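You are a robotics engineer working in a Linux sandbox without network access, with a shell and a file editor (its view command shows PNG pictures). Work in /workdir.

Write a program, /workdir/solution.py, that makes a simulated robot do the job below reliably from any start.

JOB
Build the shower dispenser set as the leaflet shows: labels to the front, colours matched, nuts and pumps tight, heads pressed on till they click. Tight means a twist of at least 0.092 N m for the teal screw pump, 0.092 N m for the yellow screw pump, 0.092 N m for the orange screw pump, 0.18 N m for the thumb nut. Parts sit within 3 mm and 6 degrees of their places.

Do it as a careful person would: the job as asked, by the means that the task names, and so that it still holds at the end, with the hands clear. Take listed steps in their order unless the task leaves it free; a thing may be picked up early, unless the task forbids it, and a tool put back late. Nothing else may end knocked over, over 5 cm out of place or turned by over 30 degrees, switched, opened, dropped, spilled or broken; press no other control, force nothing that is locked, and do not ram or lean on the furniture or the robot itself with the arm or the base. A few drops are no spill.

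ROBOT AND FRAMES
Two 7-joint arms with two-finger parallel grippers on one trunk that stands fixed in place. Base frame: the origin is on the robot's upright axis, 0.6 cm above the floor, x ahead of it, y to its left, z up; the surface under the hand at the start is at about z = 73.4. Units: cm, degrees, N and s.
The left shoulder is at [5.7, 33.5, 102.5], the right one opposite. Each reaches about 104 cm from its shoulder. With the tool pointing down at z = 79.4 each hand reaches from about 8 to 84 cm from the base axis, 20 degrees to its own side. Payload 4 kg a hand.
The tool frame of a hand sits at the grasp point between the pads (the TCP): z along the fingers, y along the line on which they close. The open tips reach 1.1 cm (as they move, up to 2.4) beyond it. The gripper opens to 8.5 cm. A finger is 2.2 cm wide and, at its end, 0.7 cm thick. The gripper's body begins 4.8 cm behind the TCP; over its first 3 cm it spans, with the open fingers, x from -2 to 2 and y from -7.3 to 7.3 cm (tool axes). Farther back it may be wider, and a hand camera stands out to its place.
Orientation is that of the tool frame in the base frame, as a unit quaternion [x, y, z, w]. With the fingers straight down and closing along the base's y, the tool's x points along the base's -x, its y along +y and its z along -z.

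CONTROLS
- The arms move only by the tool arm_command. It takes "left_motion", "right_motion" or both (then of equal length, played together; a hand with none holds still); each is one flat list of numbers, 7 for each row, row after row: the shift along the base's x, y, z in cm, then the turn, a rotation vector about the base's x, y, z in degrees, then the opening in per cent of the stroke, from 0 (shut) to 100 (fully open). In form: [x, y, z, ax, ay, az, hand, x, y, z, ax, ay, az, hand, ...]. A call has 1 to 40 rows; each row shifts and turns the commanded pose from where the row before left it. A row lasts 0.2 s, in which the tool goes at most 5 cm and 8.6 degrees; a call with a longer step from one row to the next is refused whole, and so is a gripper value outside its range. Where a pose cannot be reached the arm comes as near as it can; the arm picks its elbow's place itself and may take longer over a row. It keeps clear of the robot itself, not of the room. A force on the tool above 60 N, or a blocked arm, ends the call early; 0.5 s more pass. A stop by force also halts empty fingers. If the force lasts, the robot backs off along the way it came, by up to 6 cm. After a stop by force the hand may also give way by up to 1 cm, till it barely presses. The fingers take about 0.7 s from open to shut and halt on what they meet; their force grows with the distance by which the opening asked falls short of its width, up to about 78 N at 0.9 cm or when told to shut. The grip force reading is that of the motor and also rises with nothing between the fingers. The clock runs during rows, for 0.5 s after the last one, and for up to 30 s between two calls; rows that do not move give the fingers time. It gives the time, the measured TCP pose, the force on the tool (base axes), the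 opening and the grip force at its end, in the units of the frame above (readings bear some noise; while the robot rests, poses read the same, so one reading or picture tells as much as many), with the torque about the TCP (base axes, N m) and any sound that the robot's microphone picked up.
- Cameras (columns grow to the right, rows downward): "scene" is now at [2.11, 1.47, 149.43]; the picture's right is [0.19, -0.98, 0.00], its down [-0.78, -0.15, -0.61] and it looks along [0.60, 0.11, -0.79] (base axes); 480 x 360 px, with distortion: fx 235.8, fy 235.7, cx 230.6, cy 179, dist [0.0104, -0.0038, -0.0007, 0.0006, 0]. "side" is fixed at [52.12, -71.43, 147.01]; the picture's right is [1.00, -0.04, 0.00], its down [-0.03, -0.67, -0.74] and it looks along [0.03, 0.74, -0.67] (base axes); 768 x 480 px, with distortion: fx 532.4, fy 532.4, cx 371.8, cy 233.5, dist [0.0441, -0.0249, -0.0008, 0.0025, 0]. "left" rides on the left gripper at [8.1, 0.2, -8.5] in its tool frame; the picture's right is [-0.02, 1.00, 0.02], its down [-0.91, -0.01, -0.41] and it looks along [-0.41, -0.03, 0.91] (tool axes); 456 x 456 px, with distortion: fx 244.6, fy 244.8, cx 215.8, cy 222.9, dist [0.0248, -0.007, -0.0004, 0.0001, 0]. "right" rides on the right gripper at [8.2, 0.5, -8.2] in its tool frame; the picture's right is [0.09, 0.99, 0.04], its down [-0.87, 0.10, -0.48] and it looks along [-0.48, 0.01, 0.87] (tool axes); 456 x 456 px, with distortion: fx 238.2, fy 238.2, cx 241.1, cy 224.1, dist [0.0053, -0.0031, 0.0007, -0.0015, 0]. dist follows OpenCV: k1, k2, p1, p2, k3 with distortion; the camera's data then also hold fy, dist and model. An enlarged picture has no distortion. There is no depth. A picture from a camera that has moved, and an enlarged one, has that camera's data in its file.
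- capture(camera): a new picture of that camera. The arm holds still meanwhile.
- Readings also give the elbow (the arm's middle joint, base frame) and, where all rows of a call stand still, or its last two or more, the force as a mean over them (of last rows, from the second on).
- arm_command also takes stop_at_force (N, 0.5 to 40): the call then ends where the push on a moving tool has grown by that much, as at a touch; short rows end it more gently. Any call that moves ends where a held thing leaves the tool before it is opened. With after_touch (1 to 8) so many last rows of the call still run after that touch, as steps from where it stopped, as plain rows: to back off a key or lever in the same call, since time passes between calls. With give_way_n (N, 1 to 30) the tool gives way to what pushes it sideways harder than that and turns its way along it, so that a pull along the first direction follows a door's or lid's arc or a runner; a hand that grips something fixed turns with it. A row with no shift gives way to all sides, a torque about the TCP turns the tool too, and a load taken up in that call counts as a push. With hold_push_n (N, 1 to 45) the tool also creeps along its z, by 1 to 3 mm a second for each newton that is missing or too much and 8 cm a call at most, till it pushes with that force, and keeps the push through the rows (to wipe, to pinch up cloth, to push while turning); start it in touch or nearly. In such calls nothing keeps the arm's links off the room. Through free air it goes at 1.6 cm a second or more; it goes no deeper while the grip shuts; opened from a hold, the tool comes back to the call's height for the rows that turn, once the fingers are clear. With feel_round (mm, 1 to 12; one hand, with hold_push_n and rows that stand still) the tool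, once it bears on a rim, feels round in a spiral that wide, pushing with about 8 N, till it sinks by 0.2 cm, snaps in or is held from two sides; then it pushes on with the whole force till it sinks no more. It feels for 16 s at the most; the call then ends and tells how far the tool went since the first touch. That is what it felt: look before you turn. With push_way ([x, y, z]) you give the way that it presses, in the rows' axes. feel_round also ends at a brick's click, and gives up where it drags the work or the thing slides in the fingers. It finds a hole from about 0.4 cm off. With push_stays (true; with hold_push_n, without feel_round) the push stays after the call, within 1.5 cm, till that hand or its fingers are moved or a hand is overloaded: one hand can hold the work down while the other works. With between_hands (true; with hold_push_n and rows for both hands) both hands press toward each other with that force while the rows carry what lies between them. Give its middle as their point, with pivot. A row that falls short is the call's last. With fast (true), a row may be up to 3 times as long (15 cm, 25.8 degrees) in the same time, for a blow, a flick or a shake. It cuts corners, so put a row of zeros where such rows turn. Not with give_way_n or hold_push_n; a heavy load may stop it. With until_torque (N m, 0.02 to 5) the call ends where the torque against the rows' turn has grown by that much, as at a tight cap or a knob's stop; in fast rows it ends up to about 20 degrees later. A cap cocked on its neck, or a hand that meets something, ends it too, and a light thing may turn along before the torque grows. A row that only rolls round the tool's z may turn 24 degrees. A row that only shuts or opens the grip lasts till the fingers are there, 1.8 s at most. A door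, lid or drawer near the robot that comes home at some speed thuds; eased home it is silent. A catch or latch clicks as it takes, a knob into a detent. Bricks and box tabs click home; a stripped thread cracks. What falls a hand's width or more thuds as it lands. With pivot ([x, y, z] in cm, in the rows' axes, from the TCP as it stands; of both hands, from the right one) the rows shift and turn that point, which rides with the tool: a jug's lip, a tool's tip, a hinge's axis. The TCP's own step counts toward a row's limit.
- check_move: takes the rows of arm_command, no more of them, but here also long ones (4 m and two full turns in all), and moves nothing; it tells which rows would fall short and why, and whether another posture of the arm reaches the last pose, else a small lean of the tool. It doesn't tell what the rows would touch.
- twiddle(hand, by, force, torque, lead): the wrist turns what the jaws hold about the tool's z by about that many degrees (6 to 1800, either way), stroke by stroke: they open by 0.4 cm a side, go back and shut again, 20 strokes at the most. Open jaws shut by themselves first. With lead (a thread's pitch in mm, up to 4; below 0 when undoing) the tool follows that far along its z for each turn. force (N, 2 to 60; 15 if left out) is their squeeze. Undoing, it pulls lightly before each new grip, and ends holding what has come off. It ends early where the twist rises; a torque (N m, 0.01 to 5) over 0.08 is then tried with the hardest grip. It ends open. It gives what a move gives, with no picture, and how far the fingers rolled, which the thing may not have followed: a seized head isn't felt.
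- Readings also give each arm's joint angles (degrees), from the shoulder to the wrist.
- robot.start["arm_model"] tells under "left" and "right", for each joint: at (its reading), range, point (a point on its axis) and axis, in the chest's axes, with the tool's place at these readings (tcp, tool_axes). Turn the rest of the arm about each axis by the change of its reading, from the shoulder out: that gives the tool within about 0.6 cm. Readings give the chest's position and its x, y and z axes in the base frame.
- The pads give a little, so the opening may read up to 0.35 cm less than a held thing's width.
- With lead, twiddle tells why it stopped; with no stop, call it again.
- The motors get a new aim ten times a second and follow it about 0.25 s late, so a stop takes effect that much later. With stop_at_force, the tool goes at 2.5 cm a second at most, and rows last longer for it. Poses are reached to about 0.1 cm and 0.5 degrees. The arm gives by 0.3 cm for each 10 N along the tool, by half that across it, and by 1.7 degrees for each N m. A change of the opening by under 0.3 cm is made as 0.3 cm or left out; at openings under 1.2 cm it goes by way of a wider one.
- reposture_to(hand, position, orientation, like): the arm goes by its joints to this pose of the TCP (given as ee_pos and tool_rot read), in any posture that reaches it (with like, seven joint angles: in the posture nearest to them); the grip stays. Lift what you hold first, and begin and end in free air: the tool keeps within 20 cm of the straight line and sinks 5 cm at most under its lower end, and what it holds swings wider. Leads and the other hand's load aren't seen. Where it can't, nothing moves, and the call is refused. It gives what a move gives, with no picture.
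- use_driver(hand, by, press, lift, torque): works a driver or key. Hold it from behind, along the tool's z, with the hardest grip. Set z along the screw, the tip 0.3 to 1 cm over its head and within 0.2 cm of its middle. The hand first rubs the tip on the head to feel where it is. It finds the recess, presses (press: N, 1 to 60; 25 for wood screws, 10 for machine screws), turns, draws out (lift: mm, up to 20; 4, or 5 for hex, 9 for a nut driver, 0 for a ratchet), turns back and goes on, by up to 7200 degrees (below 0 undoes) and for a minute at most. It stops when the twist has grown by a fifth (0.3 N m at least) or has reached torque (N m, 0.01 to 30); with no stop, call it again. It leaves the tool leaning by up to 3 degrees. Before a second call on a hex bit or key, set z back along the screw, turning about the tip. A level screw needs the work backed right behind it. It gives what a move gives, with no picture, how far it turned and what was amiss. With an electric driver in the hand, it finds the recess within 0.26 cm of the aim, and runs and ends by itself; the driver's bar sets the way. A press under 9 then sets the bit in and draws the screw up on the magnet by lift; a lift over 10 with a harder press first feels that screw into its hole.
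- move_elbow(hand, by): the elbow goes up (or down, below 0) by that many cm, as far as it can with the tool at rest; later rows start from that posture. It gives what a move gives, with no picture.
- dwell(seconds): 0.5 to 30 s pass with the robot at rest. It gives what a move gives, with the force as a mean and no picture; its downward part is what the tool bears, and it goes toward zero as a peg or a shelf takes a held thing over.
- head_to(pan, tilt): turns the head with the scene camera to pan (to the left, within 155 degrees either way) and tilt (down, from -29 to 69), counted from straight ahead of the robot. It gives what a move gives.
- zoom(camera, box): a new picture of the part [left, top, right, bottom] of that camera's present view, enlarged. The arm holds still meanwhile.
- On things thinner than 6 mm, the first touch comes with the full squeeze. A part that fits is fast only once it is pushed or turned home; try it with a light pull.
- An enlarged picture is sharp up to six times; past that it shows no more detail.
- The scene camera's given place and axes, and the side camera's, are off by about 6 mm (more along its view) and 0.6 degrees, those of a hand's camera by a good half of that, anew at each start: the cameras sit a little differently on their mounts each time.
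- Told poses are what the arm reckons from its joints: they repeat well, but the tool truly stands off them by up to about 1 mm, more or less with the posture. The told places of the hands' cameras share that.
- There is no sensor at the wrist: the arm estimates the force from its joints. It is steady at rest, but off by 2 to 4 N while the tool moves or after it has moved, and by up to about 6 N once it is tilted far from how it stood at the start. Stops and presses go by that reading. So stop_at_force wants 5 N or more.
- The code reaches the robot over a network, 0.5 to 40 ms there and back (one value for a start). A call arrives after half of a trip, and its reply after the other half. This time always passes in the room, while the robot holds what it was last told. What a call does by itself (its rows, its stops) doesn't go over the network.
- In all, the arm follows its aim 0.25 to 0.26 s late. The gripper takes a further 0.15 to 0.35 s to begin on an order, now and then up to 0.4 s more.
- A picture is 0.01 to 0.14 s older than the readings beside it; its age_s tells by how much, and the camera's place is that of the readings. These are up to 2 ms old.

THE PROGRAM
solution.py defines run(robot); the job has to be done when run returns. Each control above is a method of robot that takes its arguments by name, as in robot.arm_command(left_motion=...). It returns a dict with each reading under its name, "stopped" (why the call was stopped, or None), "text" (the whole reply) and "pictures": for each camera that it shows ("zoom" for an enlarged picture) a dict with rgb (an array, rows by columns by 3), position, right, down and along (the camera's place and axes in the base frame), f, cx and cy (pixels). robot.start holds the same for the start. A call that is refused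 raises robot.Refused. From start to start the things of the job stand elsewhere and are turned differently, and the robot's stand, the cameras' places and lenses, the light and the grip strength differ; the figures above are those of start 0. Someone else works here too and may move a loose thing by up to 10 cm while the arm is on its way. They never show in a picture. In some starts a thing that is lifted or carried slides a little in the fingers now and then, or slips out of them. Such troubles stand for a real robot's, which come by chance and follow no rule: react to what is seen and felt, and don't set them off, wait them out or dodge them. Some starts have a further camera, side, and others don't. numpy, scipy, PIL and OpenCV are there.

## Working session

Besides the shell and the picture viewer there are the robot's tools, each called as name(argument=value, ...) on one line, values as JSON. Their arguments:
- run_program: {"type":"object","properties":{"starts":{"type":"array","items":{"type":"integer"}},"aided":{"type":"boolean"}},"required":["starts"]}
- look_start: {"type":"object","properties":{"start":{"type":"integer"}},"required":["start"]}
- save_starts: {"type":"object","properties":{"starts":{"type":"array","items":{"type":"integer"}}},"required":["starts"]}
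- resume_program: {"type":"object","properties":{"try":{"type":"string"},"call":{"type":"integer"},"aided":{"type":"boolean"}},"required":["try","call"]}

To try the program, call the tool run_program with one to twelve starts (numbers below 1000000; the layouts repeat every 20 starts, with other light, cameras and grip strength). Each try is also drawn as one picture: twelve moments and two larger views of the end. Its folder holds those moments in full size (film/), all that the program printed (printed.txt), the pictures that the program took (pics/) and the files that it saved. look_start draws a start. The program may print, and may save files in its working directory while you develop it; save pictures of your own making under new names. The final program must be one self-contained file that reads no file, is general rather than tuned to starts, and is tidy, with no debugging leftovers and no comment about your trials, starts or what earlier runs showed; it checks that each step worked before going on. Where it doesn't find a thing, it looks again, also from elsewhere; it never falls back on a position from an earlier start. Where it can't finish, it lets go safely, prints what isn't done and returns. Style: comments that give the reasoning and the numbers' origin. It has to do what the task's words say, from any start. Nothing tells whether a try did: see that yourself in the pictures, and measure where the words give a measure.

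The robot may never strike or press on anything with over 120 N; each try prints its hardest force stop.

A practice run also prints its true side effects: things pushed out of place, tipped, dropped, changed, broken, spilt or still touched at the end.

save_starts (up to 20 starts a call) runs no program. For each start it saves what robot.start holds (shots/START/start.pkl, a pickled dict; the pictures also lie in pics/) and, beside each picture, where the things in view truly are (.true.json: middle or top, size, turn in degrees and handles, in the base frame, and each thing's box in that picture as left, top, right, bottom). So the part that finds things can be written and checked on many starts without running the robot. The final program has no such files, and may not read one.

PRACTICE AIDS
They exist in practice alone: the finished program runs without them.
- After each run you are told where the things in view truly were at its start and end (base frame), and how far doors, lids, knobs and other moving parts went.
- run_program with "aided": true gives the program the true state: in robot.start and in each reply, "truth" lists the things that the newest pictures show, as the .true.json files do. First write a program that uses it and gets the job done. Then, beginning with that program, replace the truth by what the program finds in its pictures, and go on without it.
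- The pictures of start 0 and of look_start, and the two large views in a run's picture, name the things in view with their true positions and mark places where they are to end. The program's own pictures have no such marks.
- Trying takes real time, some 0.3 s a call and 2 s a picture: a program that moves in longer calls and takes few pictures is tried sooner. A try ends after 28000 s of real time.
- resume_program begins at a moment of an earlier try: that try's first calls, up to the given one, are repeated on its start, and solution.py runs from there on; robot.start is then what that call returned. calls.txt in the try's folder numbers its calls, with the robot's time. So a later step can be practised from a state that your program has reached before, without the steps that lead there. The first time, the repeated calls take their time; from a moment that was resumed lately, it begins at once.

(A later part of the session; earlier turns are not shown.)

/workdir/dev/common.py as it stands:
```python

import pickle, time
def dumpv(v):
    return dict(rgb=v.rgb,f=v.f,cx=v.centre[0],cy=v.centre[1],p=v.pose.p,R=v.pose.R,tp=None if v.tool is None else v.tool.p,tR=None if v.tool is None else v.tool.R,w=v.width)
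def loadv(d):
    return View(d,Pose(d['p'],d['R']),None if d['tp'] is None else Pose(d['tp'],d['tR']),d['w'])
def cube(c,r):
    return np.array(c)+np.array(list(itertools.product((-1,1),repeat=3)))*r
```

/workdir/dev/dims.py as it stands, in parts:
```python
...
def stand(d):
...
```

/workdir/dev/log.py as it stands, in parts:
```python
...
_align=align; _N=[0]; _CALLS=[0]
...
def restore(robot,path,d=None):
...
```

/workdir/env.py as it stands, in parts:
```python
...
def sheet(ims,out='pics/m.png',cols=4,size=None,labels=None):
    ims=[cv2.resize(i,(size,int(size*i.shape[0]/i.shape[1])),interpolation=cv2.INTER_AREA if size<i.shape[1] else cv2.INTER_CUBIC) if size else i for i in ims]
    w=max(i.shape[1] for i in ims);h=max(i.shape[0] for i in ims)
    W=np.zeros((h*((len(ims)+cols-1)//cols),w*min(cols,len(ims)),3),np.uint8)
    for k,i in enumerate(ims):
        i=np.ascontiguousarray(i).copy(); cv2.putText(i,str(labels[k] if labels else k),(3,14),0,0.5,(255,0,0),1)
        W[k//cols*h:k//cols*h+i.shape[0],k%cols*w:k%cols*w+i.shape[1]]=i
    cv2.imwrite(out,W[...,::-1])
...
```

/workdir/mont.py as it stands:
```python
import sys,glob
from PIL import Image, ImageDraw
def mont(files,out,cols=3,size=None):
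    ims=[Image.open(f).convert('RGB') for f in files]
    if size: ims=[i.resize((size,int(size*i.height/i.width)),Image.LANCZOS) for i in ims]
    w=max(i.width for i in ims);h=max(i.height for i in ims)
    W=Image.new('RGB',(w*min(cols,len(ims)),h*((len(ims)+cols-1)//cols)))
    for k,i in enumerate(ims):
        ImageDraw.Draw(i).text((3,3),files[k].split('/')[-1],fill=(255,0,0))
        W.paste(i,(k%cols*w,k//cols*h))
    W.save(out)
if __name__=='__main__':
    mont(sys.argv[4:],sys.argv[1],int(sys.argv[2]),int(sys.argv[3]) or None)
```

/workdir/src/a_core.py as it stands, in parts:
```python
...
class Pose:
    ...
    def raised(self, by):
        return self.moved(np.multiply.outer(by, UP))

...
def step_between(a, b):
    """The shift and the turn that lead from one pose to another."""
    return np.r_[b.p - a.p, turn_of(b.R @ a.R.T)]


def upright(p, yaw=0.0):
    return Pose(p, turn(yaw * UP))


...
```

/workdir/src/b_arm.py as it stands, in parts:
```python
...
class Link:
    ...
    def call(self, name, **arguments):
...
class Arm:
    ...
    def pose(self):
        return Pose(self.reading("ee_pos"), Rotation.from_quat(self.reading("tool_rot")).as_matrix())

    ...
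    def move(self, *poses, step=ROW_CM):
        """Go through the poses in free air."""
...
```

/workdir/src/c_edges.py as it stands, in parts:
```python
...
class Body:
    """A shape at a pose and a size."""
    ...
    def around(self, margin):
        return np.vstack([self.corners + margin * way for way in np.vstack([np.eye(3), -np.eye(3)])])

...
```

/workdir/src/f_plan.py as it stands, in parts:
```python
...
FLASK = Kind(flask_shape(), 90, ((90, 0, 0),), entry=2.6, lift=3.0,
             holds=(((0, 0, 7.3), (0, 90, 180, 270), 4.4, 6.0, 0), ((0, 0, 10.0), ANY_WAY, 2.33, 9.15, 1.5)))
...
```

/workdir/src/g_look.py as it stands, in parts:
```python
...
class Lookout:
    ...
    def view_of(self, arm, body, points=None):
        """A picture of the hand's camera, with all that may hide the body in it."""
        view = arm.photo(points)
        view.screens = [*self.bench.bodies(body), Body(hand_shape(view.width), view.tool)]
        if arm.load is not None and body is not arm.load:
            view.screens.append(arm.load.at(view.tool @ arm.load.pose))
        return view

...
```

run_program(starts=[1,2,32])

```text
start 1: the program ran to its end; ended at 1117 s after 584 calls; force stops 0; side effects: none; picture: runs/019_start1/film.png
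truly, at the start (base frame, cm): dispenser stand middle [49.0, 5.4, 79.3], turned 8.0 degrees; shampoo refill flask middle [30.9, 37.6, 78.9], turned -152.0 degrees; conditioner refill flask middle [28.2, 5.9, 78.9], turned 53.0 degrees; shower gel refill flask middle [70.6, 42.3, 78.9], turned 24.0 degrees; lock bar middle [40.3, 41.0, 74.3], turned -59.0 degrees; drip dish middle [41.2, 20.6, 73.9], turned -179.0 degrees; bamboo drip grid middle [31.0, -12.9, 73.9], turned 88.0 degrees; thumb nut middle [45.8, -15.7, 73.8], turned -103.0 degrees; thumb nut middle [38.4, -24.3, 73.8], turned 107.0 degrees; teal screw pump middle [59.2, -28.8, 80.9], turned -79.0 degrees; yellow screw pump middle [56.8, -22.7, 80.9], turned -179.0 degrees; orange screw pump middle [54.4, -16.7, 80.9], turned -104.0 degrees; teal pump head middle [48.0, -24.6, 74.2], turned -125.0 degrees; yellow pump head middle [39.7, -6.9, 74.2], turned -70.0 degrees; orange pump head middle [37.1, -15.9, 74.2], turned 52.0 degrees; pump rack middle [56.8, -22.7, 78.4], turned -68.0 degrees
truly, at the end (base frame, cm): dispenser stand middle [49.0, 5.4, 79.3], turned 8.0 degrees; shampoo refill flask middle [42.2, 7.5, 79.9], turned 6.0 degrees; conditioner refill flask middle [48.7, 8.4, 79.9], turned 8.0 degrees; shower gel refill flask middle [55.1, 9.2, 79.9], turned 7.0 degrees; lock bar middle [48.7, 8.3, 84.0], turned 8.0 degrees; drip dish middle [49.4, 2.3, 74.9], turned -172.0 degrees; bamboo drip grid middle [49.3, 2.4, 75.4], turned -172.0 degrees; thumb nut middle [60.2, 9.9, 84.8], turned -49.0 degrees; thumb nut middle [37.1, 6.8, 84.8], turned 154.0 degrees; teal screw pump middle [42.2, 7.5, 81.5], turned 33.0 degrees; yellow screw pump middle [56.8, -22.7, 80.9], turned -179.0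 degrees; orange screw pump middle [54.4, -16.7, 80.9], turned -104.0 degrees; teal pump head middle [48.0, -24.6, 74.2], turned -125.0 degrees; yellow pump head middle [39.7, -6.9, 74.2], turned -70.0 degrees; orange pump head middle [37.1, -15.9, 74.2], turned 52.0 degrees; leaflet middle [79.0, 4.9, 86.8], turned -87.0 degrees
FAILED Setback('the yellow pump could not be fitted') ['yellow pump: neither arm can take it there', 'yellow pump: neither arm can take it there', 'yellow pump: neither arm can take it there']

start 2: the program ran to its end; ended at 185 s after 115 calls; force stops 0; side effects: none; picture: runs/019_start2/film.png
truly, at the start (base frame, cm): dispenser stand middle [54.9, 2.4, 80.1], turned 82.0 degrees; shampoo refill flask middle [72.8, 27.1, 79.7], turned -34.0 degrees; conditioner refill flask middle [71.6, 43.1, 79.7], turned -1.0 degrees; shower gel refill flask middle [41.0, 42.8, 79.7], turned -102.0 degrees; lock bar middle [34.1, 21.9, 76.1], turned 86.0 degrees; drip dish middle [38.9, -3.2, 75.0], turned -104.0 degrees; bamboo drip grid middle [43.7, 25.0, 75.0], turned 108.0 degrees; thumb nut middle [37.0, -17.8, 74.9], turned -96.0 degrees; thumb nut middle [35.6, -26.0, 74.9], turned -122.0 degrees; teal screw pump middle [60.6, -20.1, 81.6], turned 39.0 degrees; yellow screw pump middle [65.2, -31.6, 81.6], turned 5.0 degrees; orange screw pump middle [62.9, -25.8, 81.6], turned 146.0 degrees; teal pump head middle [51.3, -32.6, 75.3], turned -56.0 degrees; yellow pump head middle [50.5, -15.6, 75.3], turned -42.0 degrees; orange pump head middle [51.0, -22.5, 75.3], turned -117.0 degrees; lock bar rest middle [34.5, 21.4, 75.1], turned 98.0 degrees
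truly, at the end (base frame, cm): dispenser stand middle [54.9, 2.4, 80.1], turned 82.0 degrees; shampoo refill flask middle [72.8, 27.1, 79.7], turned -34.0 degrees; conditioner refill flask middle [71.6, 43.1, 79.7], turned -1.0 degrees; shower gel refill flask middle [41.0, 42.8, 79.7], turned -102.0 degrees; lock bar middle [34.1, 21.9, 76.1], turned 86.0 degrees; drip dish middle [57.8, 2.0, 76.0], turned -98.0 degrees; bamboo drip grid middle [57.8, 2.0, 76.4], turned 82.0 degrees; thumb nut middle [37.0, -17.8, 74.9], turned -96.0 degrees; thumb nut middle [35.6, -26.0, 74.9], turned -122.0 degrees; teal screw pump middle [60.6, -20.1, 81.6], turned 39.0 degrees; yellow screw pump middle [65.2, -31.6, 81.6], turned 5.0 degrees; orange screw pump middle [62.9, -25.8, 81.6], turned 146.0 degrees; teal pump head middle [51.3, -32.6, 75.3], turned -56.0 degrees; yellow pump head middle [50.5, -15.6, 75.3], turned -42.0 degrees; orange pump head middle [51.0, -22.5, 75.3], turned -117.0 degrees
FAILED Setback('the teal flask could not be fitted') ['teal flask: it is no longer where it was']

start 32: the program ran to its end; ended at 386 s after 224 calls; force stops 0; side effects: none; picture: runs/019_start32/film.png
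truly, at the start (base frame, cm): dispenser stand middle [61.6, 7.6, 80.1], turned -93.0 degrees; shampoo refill flask middle [56.3, 48.4, 79.8], turned 157.0 degrees; conditioner refill flask middle [67.7, 29.6, 79.8], turned 5.0 degrees; shower gel refill flask middle [41.3, 20.1, 79.8], turned -172.0 degrees; lock bar middle [48.2, 39.5, 76.2], turned 108.0 degrees; drip dish middle [43.8, 5.6, 75.2], turned -123.0 degrees; bamboo drip grid middle [38.3, -17.5, 75.2], turned 97.0 degrees; thumb nut middle [45.0, -13.4, 75.1], turned -105.0 degrees; thumb nut middle [56.1, -20.7, 75.1], turned 162.0 degrees; teal screw pump middle [68.3, -20.0, 81.6], turned 52.0 degrees; yellow screw pump middle [69.6, -14.2, 81.6], turned -88.0 degrees; orange screw pump middle [67.0, -25.9, 81.6], turned 90.0 degrees; teal pump head middle [44.0, -9.1, 75.5], turned -61.0 degrees; yellow pump head middle [54.6, -25.3, 75.5], turned -93.0 degrees; orange pump head middle [45.6, -23.8, 75.5], turned 142.0 degrees; pump rack middle [68.3, -20.0, 79.3], turned -103.0 degrees
truly, at the end (base frame, cm): dispenser stand middle [61.7, 7.6, 80.1], turned -93.0 degrees; shampoo refill flask middle [64.7, 13.4, 80.7], turned -94.0 degrees; conditioner refill flask middle [64.3, 7.4, 80.7], turned -94.0 degrees; shower gel refill flask middle [64.0, 1.4, 80.7], turned -94.0 degrees; lock bar middle [48.2, 39.5, 76.2], turned 108.0 degrees; drip dish middle [58.8, 7.8, 76.2], turned 87.0 degrees; bamboo drip grid middle [58.8, 7.7, 76.5], turned 87.0 degrees; thumb nut middle [45.0, -13.4, 75.1], turned -105.0 degrees; thumb nut middle [56.1, -20.7, 75.1], turned 162.0 degrees; teal screw pump middle [68.3, -20.0, 81.6], turned 52.0 degrees; yellow screw pump middle [69.6, -14.2, 81.6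], turned -88.0 degrees; orange screw pump middle [67.0, -25.9, 81.6], turned 90.0 degrees; teal pump head middle [44.0, -9.1, 75.5], turned -61.0 degrees; yellow pump head middle [54.6, -25.3, 75.5], turned -93.0 degrees; orange pump head middle [45.6, -23.8, 75.5], turned 142.0 degrees
FAILED Setback('the lock bar could not be fitted') ['yellow flask: it is no longer where it was', 'lock bar: the right arm fell short of its aim']
```

```bash
cd /workdir && cat > lg <<'E'
#!/bin/sh
# lg run tail-lines
grep -v "^  File\|^    \S\|^Traceback" runs/$1/log.txt | sed 's/^SETBACK.*/SETBACK/; s/ size [0-9.]* / /; s/  */ /g' | tail -${2:-40} | cut -c1-${3:-330}
E
chmod +x lg; ./lg 019_start2 16; echo; ./lg 019_start32 24; grep -h "^adjust" runs/019*/log.txt
```

```text
teal flask: it is no longer where it was
 #110 t=182 arm_command {} l [28.92, 61.26, 102.57] F [-0.1, -0.8, 0.9] M [0.14, 0.11, -0.02] w 8.52 0.0 left hand out of reach, approached as far as the arm can: row 15 (row 15: joint 1 at its end (1 is at the shoulder); short by 2.4 cm and 2.0 degrees)
teal flask: the left arm fell short of its aim
 #111 t=182 arm_command {} l [28.93, 61.36, 102.55] F [-0.6, -1.0, -0.6] M [0.17, 0.02, -0.05] w 8.52 0.0 left hand out of reach, approached as far as the arm can: row 1 (row 1: joint 1 at its end (1 is at the shoulder); short by 3.7 cm and 2.0 degrees)
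teal flask: the left arm fell short of its aim
 #112 t=183 arm_command {} l [28.74, 61.32, 102.59] F [-1.1, -0.8, 0.2] M [0.21, -0.04, -0.07] w 8.52 0.1 left hand out of reach, approached as far as the arm can: row 1 (row 1: joint 1 at its end (1 is at the shoulder); short by 3.6 cm and 2.0 degrees)
teal flask: the left arm fell short of its aim
 #113 t=184 arm_command {} l [28.72, 61.45, 102.63] F [-1.9, -0.3, 0.8] M [0.13, -0.17, -0.07] w 8.52 0.0 left hand out of reach, approached as far as the arm can: row 1 (row 1: joint 1 at its end (1 is at the shoulder); short by 3.6 cm and 2.0 degrees)
teal flask: the left arm fell short of its aim
 #114 t=184 arm_command {} l [28.62, 61.53, 102.74] F [-1.5, -0.7, 0.9] M [0.23, -0.09, -0.08] w 8.52 0.0 left hand out of reach, approached as far as the arm can: row 1 (row 1: joint 1 at its end (1 is at the shoulder); short by 3.5 cm and 2.0 degrees)
teal flask: the left arm fell short of its aim
 #115 t=185 arm_command {} l [28.5, 61.66, 102.83] F [-1.2, 0.8, 0.1] M [0.0, -0.07, -0.03] w 8.52 0.0 left hand out of reach, approached as far as the arm can: row 1 (row 1: joint 1 at its end (1 is at the shoulder); short by 3.5 cm and 2.0 degrees)
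teal flask: the left arm fell short of its aim
<run_path>.Setback: the teal flask could not be fitted

FAILED Setback('the teal flask could not be fitted') ['teal flask: it is no longer where it was']

 votes [-0. -0. -0. -0.23] [-0.0, -0.0, -0.0, 0.25]
 votes [ 0.43 -0. -0. -0. ] [0.43, -0.0, -0.0, -0.0]
check orange flask True [-0.01 -0.01 0.08] yaw -1 tilt 0
== saved orange_flask call 217 t 376.4
plan lock bar left cost 1.4 w 3.7 lean 5 to [64.3 7.4 84.17] yaw -93 tilt 0
 #218 t=381 arm_command {} r [24.04, -61.19, 103.12] F [1.1, 0.4, 0.8] M [-0.08, 0.16, 0.01] w 8.51 0.1 right hand out of reach, approached as far as the arm can: row 16 (row 16: joint 1 at its end (1 is at the shoulder); short by 3.3 cm and 5.0 degrees)
SETBACK
== saved sb2 call 218 t 381.2
lock bar: the right arm fell short of its aim
 #219 t=382 arm_command {} r [24.04, -61.33, 103.13] F [1.5, 0.0, 0.6] M [-0.11, 0.16, -0.02] w 8.51 0.1 right hand out of reach, approached as far as the arm can: row 1 (row 1: joint 1 at its end (1 is at the shoulder); short by 3.9 cm and 6.0 degrees)
lock bar: the right arm fell short of its aim
 #220 t=383 arm_command {} r [24.06, -61.39, 103.23] F [1.0, 0.5, 0.8] M [-0.2, 0.11, -0.04] w 8.51 0.0 right hand out of reach, approached as far as the arm can: row 1 (row 1: joint 1 at its end (1 is at the shoulder); short by 3.8 cm and 6.0 degrees)
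lock bar: the right arm fell short of its aim
 #221 t=383 arm_command {} r [23.96, -61.52, 103.22] F [1.0, 0.3, 0.9] M [-0.14, 0.13, -0.02] w 8.51 0.0 right hand out of reach, approached as far as the arm can: row 1 (row 1: joint 1 at its end (1 is at the shoulder); short by 3.8 cm and 6.0 degrees)
lock bar: the right arm fell short of its aim
 #222 t=384 arm_command {} r [24.0, -61.62, 103.33] F [1.0, 0.3, 0.8] M [-0.18, 0.07, 0.02] w 8.51 0.2 right hand out of reach, approached as far as the arm can: row 1 (row 1: joint 1 at its end (1 is at the shoulder); short by 3.7 cm and 6.0 degrees)
lock bar: the right arm fell short of its aim
 #223 t=385 arm_command {} r [24.02, -61.74, 103.42] F [1.0, 0.9, 0.9] M [-0.29, 0.09, -0.07] w 8.51 0.0 right hand out of reach, approached as far as the arm can: row 1 (row 1: joint 1 at its end (1 is at the shoulder); short by 3.7 cm and 6.0 degrees)
lock bar: the right arm fell short of its aim
 #224 t=386 arm_command {} r [24.02, -61.89, 103.55] F [0.6, 0.9, 1.4] M [-0.24, 0.14, -0.09] w 8.51 0.1 right hand out of reach, approached as far as the arm can: row 1 (row 1: joint 1 at its end (1 is at the shoulder); short by 3.6 cm and 6.0 degrees)
lock bar: the right arm fell short of its aim
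<run_path>.Setback: the lock bar could not be fitted

FAILED Setback('the lock bar could not be fitted') ['yellow flask: it is no longer where it was', 'lock bar: the right arm fell short of its aim']
adjust z 73.12 size 1.0556 [array([-0.06, -0.36, -0.11]), array([-0.08, -0.35, -0.13])]
adjust z 74.33 size 0.9972 [array([ 0.05, -0.08,  0.1 ]), array([-0.01, -0.08, -0.02])]
adjust z 74.55 size 0.9659 [array([-0.21,  0.01, -0.01]), array([-0.15, -0.04, -0.13])]
```

```bash
cd /workdir && ./lg 019_start1 1000 | grep -v "fit0.. \|fit1.. [cs<]\|fit1.. ref\|votes" | sed -n '2,200p' | cut -c1-400 | grep -v "^ #" | tail -62
```

```text
== saved ready call 40 t 70.6
plan drip dish left cost 0.0 w 0.3 lean 0 to [49.42 2.31 74.15] yaw -172 tilt 0
 lower True [-0.02 -0.07 0.08 -0.17 -0.43 0. ] [-1. -0.7 3.8]
check drip dish True [ 0.06 -0.07 0.07] yaw -180 tilt 0
== saved drip_dish call 67 t 124.1
plan bamboo grid left cost 0.8 w 3.6 lean 0 to [49.44 2.32 74.55] yaw -172 tilt 0
 lower True [-0.02 -0.03 0.03 -0.05 -0.16 0.01] [0. 1.3 0.9]
check bamboo grid True [-0.1 0.01 0.01] yaw -180 tilt 0
== saved bamboo_grid call 93 t 158.7
plan teal flask left cost 1.0 w 4.6 lean 0 to [42.14 7.41 74.15] yaw 8 tilt 0
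 lower True [ 0.01 -0.06 0.08 0.1 0.1 0.01] [-1.4 2.3 3.2]
check teal flask True [ 0.07 -0.01 0.11] yaw -1 tilt 0
== saved teal_flask call 129 t 223.7
plan yellow flask left cost 0.0 w 4.6 lean 0 to [48.57 8.32 74.15] yaw 8 tilt 0
 lower True [-0.03 0.01 0.09 -0.05 0.36 -0.11] [-3.5 -0.2 5.5]
check yellow flask True [0.05 0.05 0.07] yaw -1 tilt 0
== saved yellow_flask call 159 t 264.4
plan orange flask left cost 0.0 w 4.6 lean 0 to [55.06 9.21 74.15] yaw 8 tilt 0
 lower True [-0.05 -0.11 0.12 0.24 -0.13 -0.27] [-0.5 -0.4 5.2]
check orange flask True [ 0.02 -0.04 0.07] yaw -1 tilt 0
== saved orange_flask call 200 t 328.2
plan lock bar left cost 0.8 w 4.1 lean 2 to [48.58 8.31 83.63] yaw -172 tilt 0
 lower True [ 0.01 -0.04 0.02 -0.11 0.12 -0.02] [-0.6 0.1 0.4]
check lock bar True [ 0.02 -0.09 0.03] yaw 180 tilt 1
== saved lock_bar call 228 t 363.1
plan first thumb nut left cost 0.0 w 2.5 lean 0 to [37.09 6.69 84.16] yaw 38 tilt 0
 lower True [-0.05 0.06 -0.08 -0.05 0.14 0.09] [-2. -0.3 2.9]
screw left 260 lean 0
 nip went 259 twist 0.27 turned [2060]
 nip went 18 twist 0.61 turned [2319]
check first thumb nut True [-0.03 0.04 0.07] yaw 30 tilt 1
== saved first_thumb_nut call 324 t 524.3
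plan second thumb nut left cost 0.0 w 2.5 lean 0 to [60.22 9.84 84.16] yaw 38 tilt 0
 lower True [-0.05 0.03 -0.1 0.02 0.05 0.23] [-1.9 0.6 6.3]
screw left 260 lean 0
 nip went 19 twist 0.52 turned [2060]
check second thumb nut True [-0.04 0.04 0.02] yaw 30 tilt 1
== saved second_thumb_nut call 403 t 671.4
plan teal pump right cost 0.3 w 3.0 lean 0 to [42.23 7.43 84.23] yaw -52 tilt 0
 lower True [-0.05 0.01 0.2 -0.1 -0.06 0.03] [-0.5 0.2 2.7]
screw right 260 lean 0
 nip went 241 twist 0.08 turned [781]
 nip went 19 twist 0.83 turned [1041]
check teal pump True [-0. 0.04 0.11] yaw -60 tilt 1
== saved teal_pump call 488 t 806.3
SETBACK
== saved sb1 call 494 t 818.8
yellow pump: neither arm can take it there
SETBACK
== saved sb2 call 515 t 882.6
yellow pump: neither arm can take it there
yellow pump(2) 0.14; yellow pump(2) 0.14; inspect fit100 yellow pump [ 56.83 -22.75 85.34] yaw 171 tilt 179
SETBACK
== saved sb3 call 536 t 947.5
yellow pump: neither arm can take it there
yellow pump: the left arm fell short of its aim
yellow pump: the left arm fell short of its aim
yellow pump: the left arm fell short of its aim
yellow pump: the left arm fell short of its aim
<run_path>.Setback: the yellow pump could not be fitted

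FAILED Setback('the yellow pump could not be fitted') ['yellow pump: neither arm can take it there', 'yellow pump: neither arm can take it there', 'yellow pump: neither arm can take it there']
```

```bash
cd /workdir && python - <<'E'
import pickle,numpy as np,glob
np.set_printoptions(precision=1,suppress=True,linewidth=200)
s=pickle.load(open('runs/019_start2/start.pkl','rb'))
for k in ('left','right'):
    m=s['arm_model'][k]; print(k,m['range'])
m=s['arm_model']['left']; print(np.array(m['at'])); print(np.array(m['point'])); print(np.array(m['axis']).round(2).tolist())
import os
for r in ('019_start2','019_start32','019_start1'):
  for f in sorted(glob.glob(f'runs/{r}/state_*.pkl'),key=os.path.getmtime):
    n=pickle.load(open(f,'rb'))['now']
    print(f[5:].ljust(40),*[f"{np.array(n[k+'_ee_pos']).round()}{np.array(n[k+'_joint angles']).round()}" for k in ('left','right')])
E
grep -B8 -m1 SETBACK runs/019_start2/log.txt | cut -c1-200; grep -m1 "^carton" runs/019_start*/log.txt | cut -c1-700
```

```text
left [[-175.0, 175.0], [-126.0, 126.0], [-175.0, 175.0], [2.0, 145.0], [-175.0, 175.0], [-117.0, 117.0], [-175.0, 175.0]]
right [[-175.0, 175.0], [-126.0, 126.0], [-175.0, 175.0], [2.0, 145.0], [-175.0, 175.0], [-117.0, 117.0], [-175.0, 175.0]]
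[-31.9  25.7 -80.5  83.8  25.3  91.5 133.2]
[[  6.   33.  -12.8]
 [  5.7  33.5   0. ]
 [ 13.1  38.8  18.9]
 [ 20.4  43.3  38.2]
 [ 34.3  27.7  39. ]
 [ 41.5  19.9  39.3]
 [ 41.5  19.9  22.5]]
[[0.0, 0.0, -1.0], [-0.53, 0.85, 0.0], [0.37, 0.23, 0.9], [0.67, 0.61, -0.43], [0.68, -0.73, 0.03], [0.73, 0.68, -0.0], [-0.0, -0.0, -1.0]]
019_start2/state_ready.pkl               [ 20.  68. 104.][-106.   16.  -48.   95.   12.   75.  116.] [58.  2. 94.][ 22.  53. -36.  50.  28.  84. 132.]
019_start2/state_drip_dish.pkl           [54.  0. 94.][-122.  -52. -118.   64.  -44.   86.  155.] [ 20. -68. 104.][-61.  10.   9.  96.  -2.  74. 130.]
019_start2/state_bamboo_grid.pkl         [61.  0. 94.][-132.  -65. -101.   42.  -64.  101.   14.] [ 20. -68. 104.][-61.  10.   9.  96.  -2.  74. 130.]
019_start2/state_sb1.pkl                 [73. 27. 88.][-161.  -66. -120.   40.  -52.   91.  110.] [ 20. -68. 104.][-61.  10.   9.  96.  -2.  74. 130.]
019_start32/state_ready.pkl              [ 20.  68. 104.][-78.  11. -12.  96.   2.  73. 126.] [63.  2. 94.][ 22.  62. -41.  31.  35.  93.  58.]
019_start32/state_drip_dish.pkl          [63.  6. 95.][ 20.  49. -12.  50.  10.  82. -10.] [ 20. -68. 104.][-96.  13. -35.  95.   8.  74. 120.]
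019_start32/state_bamboo_grid.pkl        [62.  7. 95.][ 20.  49. -13.  50.  10.  81. -10.] [ 20. -68. 104.][-96.  13. -35.  95.   8.  74. 120.]
019_start32/state_teal_flask.pkl         [61. 12. 95.][  2.  50. -45.  61.  33.  81. 120.] [ 20. -68. 104.][-96.  13. -35.  95.   8.  74. 120.]
019_start32/state_sb1.pkl                [68. 30. 88.][  0.  50.  -7.  59.   6.  71. -12.] [ 20. -68. 104.][-96.  13. -35.  95.   8.  74. 120.]
019_start32/state_yellow_flask.pkl       [61.  8. 95.][  5.  53. -52.  57.  39.  85. 133.] [ 20. -68. 104.][-96.  13. -34.  95.   8.  74. 120.]
019_start32/state_orange_flask.pkl       [ 20.  68. 104.][ 53. -34.  89.  98.  35.  84.  91.] [60.  2. 95.][-130.  -60. -116.   45.  -51.   95.  171.]
019_start32/state_sb2.pkl                [ 20.  68. 104.][ 53. -34.  88.  98.  34.  84.  91.] [ 24. -61. 103.][-175.  -25.  -89.  103.  -26.   79.  164.]
019_start1/state_ready.pkl               [ 20.  68. 104.][-61.  10.   9.  96.  -2.  74. 130.] [50.  6. 94.][-129.  -44. -155.   63.  -18.   77.  152.]
019_start1/state_drip_dish.pkl           [50.  6. 93.][  43.   34.   19.   82.  -12.   66. -102.] [ 20. -68. 104.][-118.   24.  -71.   94.   23.   79.  104.]
019_start1/state_bamboo_grid.pkl         [50.  6. 93.][  43.   34.   19.   82.  -12.   65. -103.] [ 20. -68. 104.][-118.   24.  -71.   94.   23.   79.  104.]
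019_start1/state_teal_flask.pkl          [43.  4. 93.][ 59.  29.  32.  93. -17.  62.  57.] [ 20. -68. 104.][-118.   24.  -71.   94.   23.   79.  104.]
019_start1/state_yellow_flask.pkl        [49.  5. 93.][ 51.  35.  30.  83. -18.  67.  62.] [ 20. -68. 104.][-118.   24.  -71.   94.   23.   79.  104.]
019_start1/state_orange_flask.pkl        [56.  6. 93.][36. 40. 15. 70. -9. 71. 58.] [ 20. -68. 104.][-118.   24.  -71.   94.   23.   79.  104.]
019_start1/state_lock_bar.pkl            [50.  5. 93.][ 44.  35.  20.  80. -12.  67.  38.] [ 20. -68. 104.][-118.   24.  -71.   94.   23.   79.  104.]
019_start1/state_first_thumb_nut.pkl     [41.  7. 93.][ 83.  42.  78. 100. -43.  74.   5.] [ 20. -68. 104.][-118.   24.  -70.   94.   23.   79.  104.]
019_start1/state_second_thumb_nut.pkl    [64. 10. 93.][ 38.  52.  42.  54. -32.  84.  -5.] [ 20. -68. 104.][-118.   24.  -70.   94.   23.   78.  104.]
019_start1/state_teal_pump.pkl           [ 20.  68. 104.][-42.  11.  32.  97.  -6.  74. 136.] [43. 12. 93.][ 32.  49. -43.  64.  32.  78.  10.]
019_start1/state_sb1.pkl                 [ 20.  68. 104.][-42.  11.  32.  97.  -6.  74. 136.] [ 56. -29.  93.][   2.   32.   -5.   84.    3.   64. -108.]
019_start1/state_sb2.pkl                 [ 20.  68. 104.][ 53. -30.  94.  98.  30.  82.  97.] [ 54. -27.  93.][  10.   29.    5.   90.   -3.   61. -124.]
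019_start1/state_sb3.pkl                 [ 20.  68. 104.][ 53. -34.  89.  98.  34.  84.  92.] [ 56. -28.  93.][   8.   31.    5.   86.   -3.   63. -104.]
   fit024 check q=0.67 d [-0.01  0.07  0.25 -0.07  0.59  0.1 ] at [57.62  1.84 75.93] yaw 81.6 size 0.997 0.3s
check bamboo grid True [0.07 0.02 0.25] yaw 0 tilt 1
== saved bamboo_grid call 101 t 165.5
   fit025 look q=0.63 d [ 0.29 -0.03  0.    0.    0.    2.92] at [73.15 27.03 74.33] yaw 58.1 size 0.997 0.1s
   votes [-0.   -0.   -0.45  0.55] [-0.0, -0.0, 0.45, 0.55]
plan teal flask left cost 1.6 w 2.3 lean 0  to [51.07 -3.49 75.31] yaw 82 tilt 0
   fit026 look q=0.48 d [-0.35  0.1   0.    0.    0.   -3.04] at [72.8  27.13 74.33] yaw -35.0 size 0.997 0.2s
   fit027 look q=0.35 d [ 0.01 -0.02  0.    0.    0.   -1.22] at [72.81 27.11 74.33] yaw -36.2 size 0.997 0.1s
SETBACK   File "solution.py", line 1741, in fetch     self.pick(part, grasp)     ~~~~~~~~~^^^^^^^^^^^^^   File "solution.py", line 1664, in pick     self.look(arm, part, 0.5, 3)     ~~~~~~~~~^^^^^^^^^
runs/019_start1/log.txt:carton(1) 0.81; carton(3) 0.49; teal flask(1) 0.50; teal flask(1) 0.35; yellow flask(1) 0.66; orange flask(1) 0.49; orange flask(1) 0.53; rack(1) 0.62; teal pump(1) 0.46; teal pump(1) 0.21; yellow pump(1) 0.46; yellow pump(1) 0.26; orange pump(1) 0.47; orange pump(1) 0.22; bamboo grid(1) 0.80; drip dish(1) 0.64; lock bar(1) 0.66; teal head(1) 0.76; yellow head(1) 0.62; orange head(1) 0.76; first thumb nut(1) 0.73; second thumb nut(1) 0.71; survey fit004 ('teal', 'yellow', 'orange') missing [] doubtful ['teal pump', 'orange flask', 'orange pump', 'yellow pump', 'teal flask', 'carton']
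runs/019_start2/log.txt:carton(1) 0.45; carton(3) 0.55; teal flask(1) 0.55; yellow flask(1) 0.44; yellow flask(1) 0.38; orange flask(1) 0.47; orange flask(1) 0.24; rack(1) 0.59; teal pump(1) 0.46; teal pump(1) 0.27; yellow pump(1) 0.39; yellow pump(1) 0.25; orange pump(1) 0.40; orange pump(1) 0.23; bamboo grid(1) 0.75; drip dish(1) 0.71; lock bar(1) 0.72; teal head(1) 0.68; yellow head(1) 0.60; orange head(1) 0.75; first thumb nut(1) 0.70; second thumb nut(1) 0.70; survey fit004 ('teal', 'yellow', 'orange') missing [] doubtful ['orange flask', 'teal pump', 'orange pump', 'carton', 'yellow flask', 'yellow pump']
runs/019_start32/log.txt:carton(1) 0.34; carton(3) 0.41; teal flask(1) 0.62; yellow flask(1) 0.53; orange flask(1) 0.51; rack(1) 0.68; teal pump(1) 0.45; teal pump(1) 0.26; yellow pump(1) 0.40; yellow pump(1) 0.29; orange pump(1) 0.34; orange pump(1) 0.24; bamboo grid(1) 0.75; drip dish(1) 0.60; lock bar(1) 0.63; teal head(1) 0.70; yellow head(1) 0.66; orange head(1) 0.62; first thumb nut(1) 0.73; second thumb nut(1) 0.70; survey fit004 ('teal', 'yellow', 'orange') missing [] doubtful ['carton', 'yellow pump', 'orange pump', 'teal pump']
```

```bash
cd /workdir && python - <<'E'
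from env import *
a=[cv2.imread(f'runs/019_start2/fit0{k}.jpg')[...,::-1] for k in (25,26,27)]
b=cv2.imread('runs/019_start1/fit100.jpg')[...,::-1]
sheet([np.hstack(a),b],'pics/m.png',1,1800)
E
grep -B6 -m1 SETBACK runs/019_start32/log.txt | cut -c1-150
```

```text
== saved teal_flask call 124 t 207.3
   fit034 look q=0.75 d [0.24 0.2  0.   0.   0.   0.13] at [67.82 29.88 74.55] yaw 6.1 size 0.966 0.2s
   votes [ 0.59 -0.   -0.   -0.41] [0.59, -0.0, -0.0, 0.41]
plan yellow flask left cost 0.0 w 4.3 lean 0  to [64.41  7.55 75.5 ] yaw -93 tilt 0
   fit035 look q=0.80 d [-0.11 -0.21  0.    0.    0.   -0.84] at [67.71 29.66 74.55] yaw 5.3 size 0.966 0.2s
   fit036 look q=0.36 d [-0.09 -0.04  0.    0.    0.    1.69] at [67.62 29.63 74.55] yaw 7.0 size 0.966 0.1s
SETBACK   File "solution.py", line 1741, in fetch     self.pick(part, grasp)     ~~~~~~~~~^^^^^^^^^^^^^   File "solution.py", line 1664, in pick     s
```

View /workdir/pics/m.png

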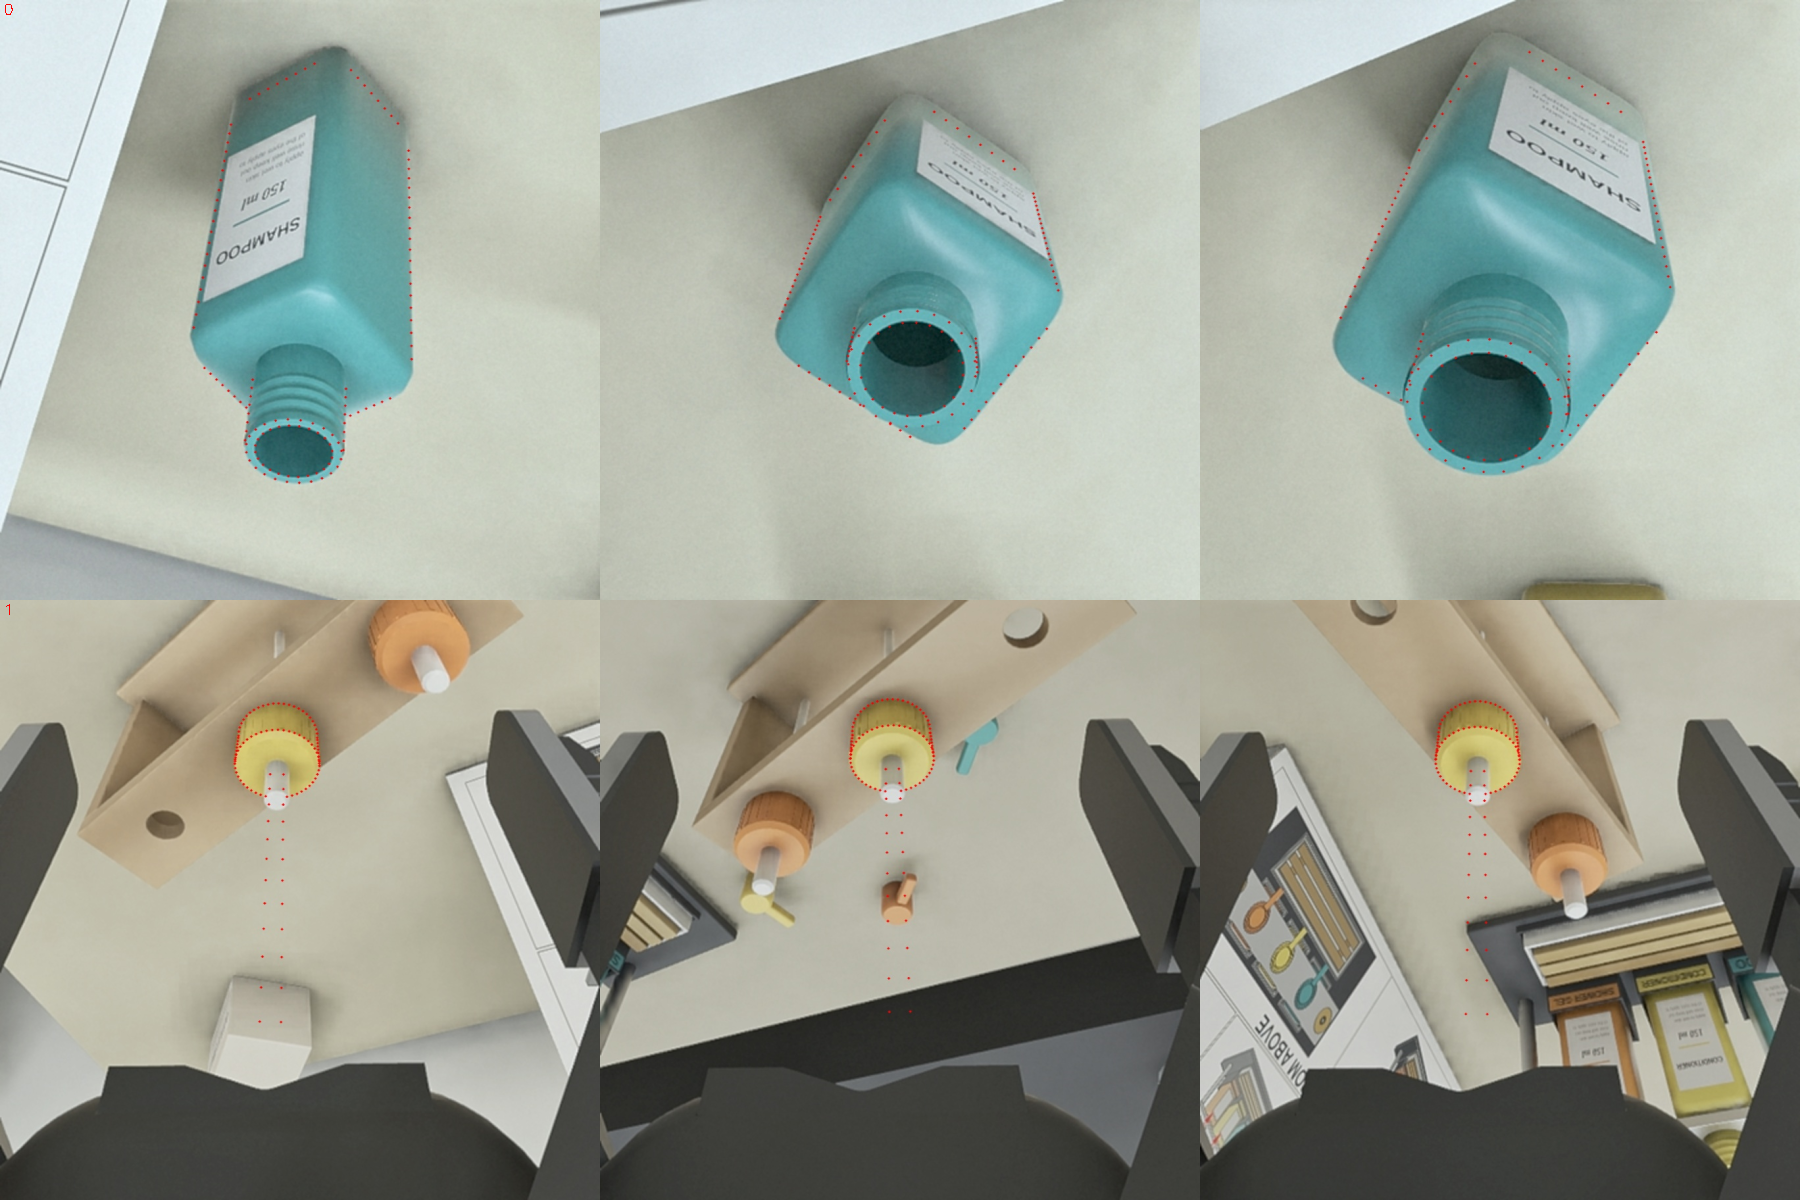

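```bash
cd /workdir && python mont.py pics/m.png 2 900 runs/019_start32/fit036.jpg runs/019_start2/fit027.jpg; grep -h "look q" -A0 runs/019_start1/log.txt | cut -c1-80 | head -30
```

```text
   fit005 look q=0.69 d [ 0.04  0.05  0.    0.    0.   -0.14] at [41.24 20.62 73
   fit006 look q=0.58 d [-0.02  0.02  0.    0.    0.    0.03] at [41.22 20.63 73
--
   fit014 look q=0.75 d [-0.07  0.03  0.    0.    0.   -0.1 ] at [ 31.04 -12.92 
   fit015 look q=0.58 d [-0.05  0.04  0.    0.    0.   -0.02] at [ 31.   -12.88 
--
   fit024 look q=0.67 d [-0.06 -0.03  0.   -0.   -0.   -1.11] at [30.89 37.64 73
--
   fit025 look q=0.70 d [ 0.06  0.04  0.   -0.   -0.   -0.46] at [30.96 37.68 73
--
   fit026 look q=0.59 d [ 0.01 -0.06  0.    0.   -0.    0.45] at [30.96 37.62 73
   fit027 look q=0.61 d [-0.01  0.04  0.   -0.    0.   -0.04] at [30.95 37.66 73
--
   fit035 look q=0.56 d [-0.1   0.05  0.    0.    0.   -1.25] at [28.12  5.92 73
--
   fit036 look q=0.62 d [ 0.05 -0.05  0.    0.    0.    0.82] at [28.16  5.87 73
   fit037 look q=0.49 d [-0.   -0.03  0.    0.    0.   -0.39] at [28.16  5.84 73
--
   fit046 look q=0.72 d [-0.01 -0.    0.   -0.   -0.   -0.26] at [70.72 42.35 73
--
   fit047 look q=0.66 d [ 0.   -0.04  0.    0.    0.    0.95] at [70.72 42.31 73
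--
   fit048 look q=0.68 d [-0.   -0.02  0.   -0.    0.   -0.77] at [70.72 42.29 73
   fit049 look q=0.64 d [ 0.02  0.03  0.   -0.   -0.   -0.42] at [70.73 42.32 73
--
   fit057 look q=0.77 d [0.19 0.18 0.   0.48 2.56 0.89] at [40.35 40.99 73.99] y
   fit058 look q=0.83 d [ 0.02  0.03 -0.03  0.12 -0.26 -0.05] at [40.38 41.02 73
--
   fit066 look q=0.42 d [-0.08  0.05  0.    0.    0.    0.  ] at [ 38.44 -24.27 
   fit067 look q=0.53 d [-0.   -0.04  0.    0.    0.    0.  ] at [ 38.44 -24.31 
```

View /workdir/pics/m.png

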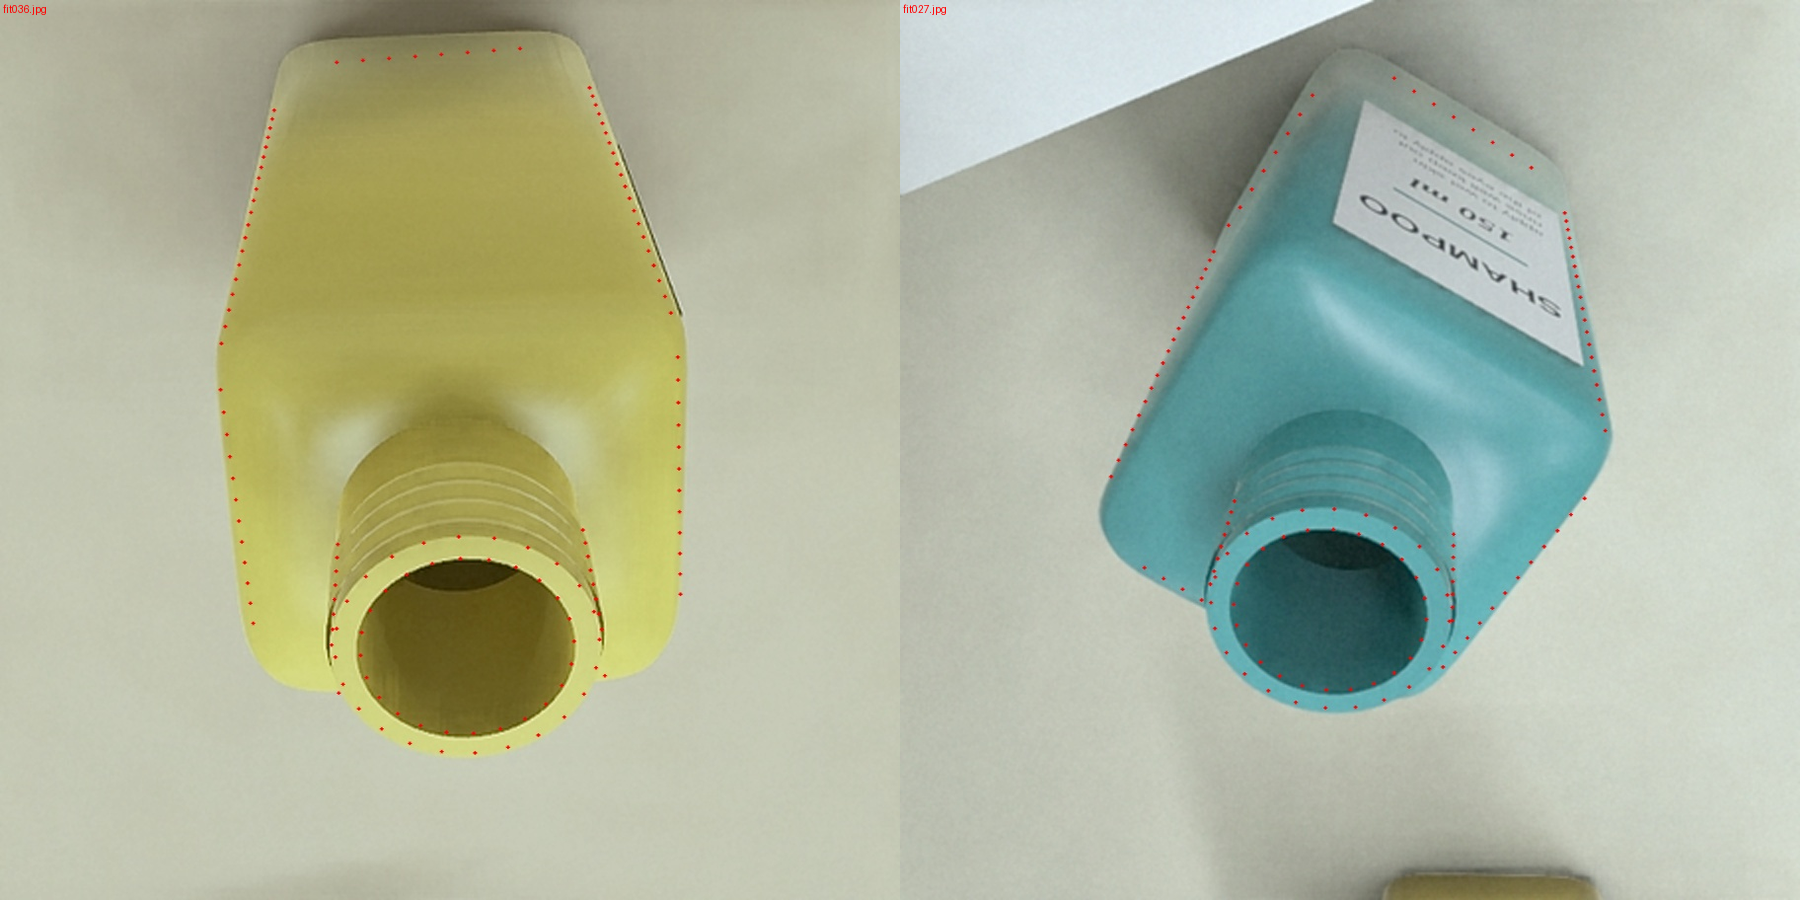

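```bash
cd /workdir && grep "saved sb1" runs/019_start32/log.txt; cat > dev/x3.py <<'E'
def run(robot):
    job=restore(robot,'/workdir/runs/019_start32/state_sb1.pkl'); arm=job.arms[0]
    b=Body(FLASK.shape,upright([67.71,29.66,74.55],5.3),job.bench.stand.size)
    def shot(tag):
        v=job.view_of(arm,b,b.around(0.5)); c,q=_align(b,[v],[.5,.5,.5,0,0,3,0]); print(tag,job.link.now['t'],arm.pose.p,'q %.2f'%q,step_between(b.pose,c.pose),job.link.now['pictures']['zoom'].get('age_s'))
    shot('now'); low=arm.pose
    job.link.call('dwell',seconds=1); shot('dwell')
    for k in range(2):
        arm.move(low.raised(6.4)); shot('high')
        arm.move(low); shot('low'); shot('again'); job.link.call('dwell',seconds=0.5); shot('dwell')
E
./mk x3
```

```text
== saved sb1 call 131 t 215.7
```

resume_program(try="019_start32", call=131)

```text
start 32: the program ran to its end; ended at 225 s after 17 calls; force stops 0; side effects: none; picture: runs/020_start32/film.png
truly, at the start (base frame, cm): dispenser stand middle [61.6, 7.6, 80.1], turned -93.0 degrees; shampoo refill flask middle [56.3, 48.4, 79.8], turned 157.0 degrees; conditioner refill flask middle [67.7, 29.6, 79.8], turned 5.0 degrees; shower gel refill flask middle [41.3, 20.1, 79.8], turned -172.0 degrees; lock bar middle [48.2, 39.5, 76.2], turned 108.0 degrees; drip dish middle [43.8, 5.6, 75.2], turned -123.0 degrees; bamboo drip grid middle [38.3, -17.5, 75.2], turned 97.0 degrees; thumb nut middle [45.0, -13.4, 75.1], turned -105.0 degrees; thumb nut middle [56.1, -20.7, 75.1], turned 162.0 degrees; teal screw pump middle [68.3, -20.0, 81.6], turned 52.0 degrees; yellow screw pump middle [69.6, -14.2, 81.6], turned -88.0 degrees; orange screw pump middle [67.0, -25.9, 81.6], turned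 90.0 degrees; teal pump head middle [44.0, -9.1, 75.5], turned -61.0 degrees; yellow pump head middle [54.6, -25.3, 75.5], turned -93.0 degrees; orange pump head middle [45.6, -23.8, 75.5], turned 142.0 degrees; pump rack middle [68.3, -20.0, 79.3], turned -103.0 degrees
truly, at the end (base frame, cm): dispenser stand middle [61.7, 7.6, 80.1], turned -93.0 degrees; shampoo refill flask middle [64.7, 13.4, 80.7], turned -94.0 degrees; conditioner refill flask middle [67.7, 29.6, 79.8], turned 5.0 degrees; shower gel refill flask middle [41.3, 20.1, 79.8], turned -172.0 degrees; lock bar middle [48.2, 39.5, 76.2], turned 108.0 degrees; drip dish middle [58.8, 7.8, 76.2], turned 87.0 degrees; bamboo drip grid middle [58.8, 7.7, 76.5], turned 87.0 degrees; thumb nut middle [45.0, -13.4, 75.1], turned -105.0 degrees; thumb nut middle [56.1, -20.7, 75.1], turned 162.0 degrees; teal screw pump middle [68.3, -20.0, 81.6], turned 52.0 degrees; yellow screw pump middle [69.6, -14.2, 81.6], turned -88.0 degrees; orange screw pump middle [67.0, -25.9, 81.6], turned 90.0 degrees; teal pump head middle [44.0, -9.1, 75.5], turned -61.0 degrees; yellow pump head middle [54.6, -25.3, 75.5], turned -93.0 degrees; orange pump head middle [45.6, -23.8, 75.5], turned 142.0 degrees; lock bar rest middle [48.6, 39.6, 75.3], turned -86.0 degrees
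now 215.7 [67.73 29.61 88.18] q 0.76 [ 0.09  0.01  0.17  0.    0.   -0.1 ] 0.138
dwell 217.5 [67.71 29.64 88.14] q 0.76 [ 0.07  0.01  0.08  0.    0.   -0.26] 0.125
high 218.6 [67.74 29.56 94.61] q 0.80 [ 0.02 -0.    0.02  0.    0.   -0.42] 0.127
low 219.7 [67.77 29.69 88.15] q 0.78 [ 0.14  0.02  0.36  0.    0.   -0.18] 0.135
again 219.7 [67.77 29.69 88.15] q 0.77 [ 0.06  0.01  0.07  0.    0.   -0.19] 0.126
dwell 221.1 [67.77 29.67 88.18] q 0.77 [ 0.06  0.01  0.1   0.    0.   -0.24] 0.115
high 222.2 [67.66 29.57 94.52] q 0.80 [-0.    0.03 -0.08  0.    0.   -0.4 ] 0.127
low 223.4 [67.74 29.63 88.11] q 0.78 [ 0.1  -0.01  0.26  0.    0.   -0.18] 0.116
again 223.4 [67.74 29.63 88.11] q 0.76 [ 0.04  0.01  0.1   0.    0.   -0.21] 0.119
dwell 224.8 [67.75 29.61 88.16] q 0.77 [ 0.06  0.01  0.11  0.    0.   -0.22] 0.132
```

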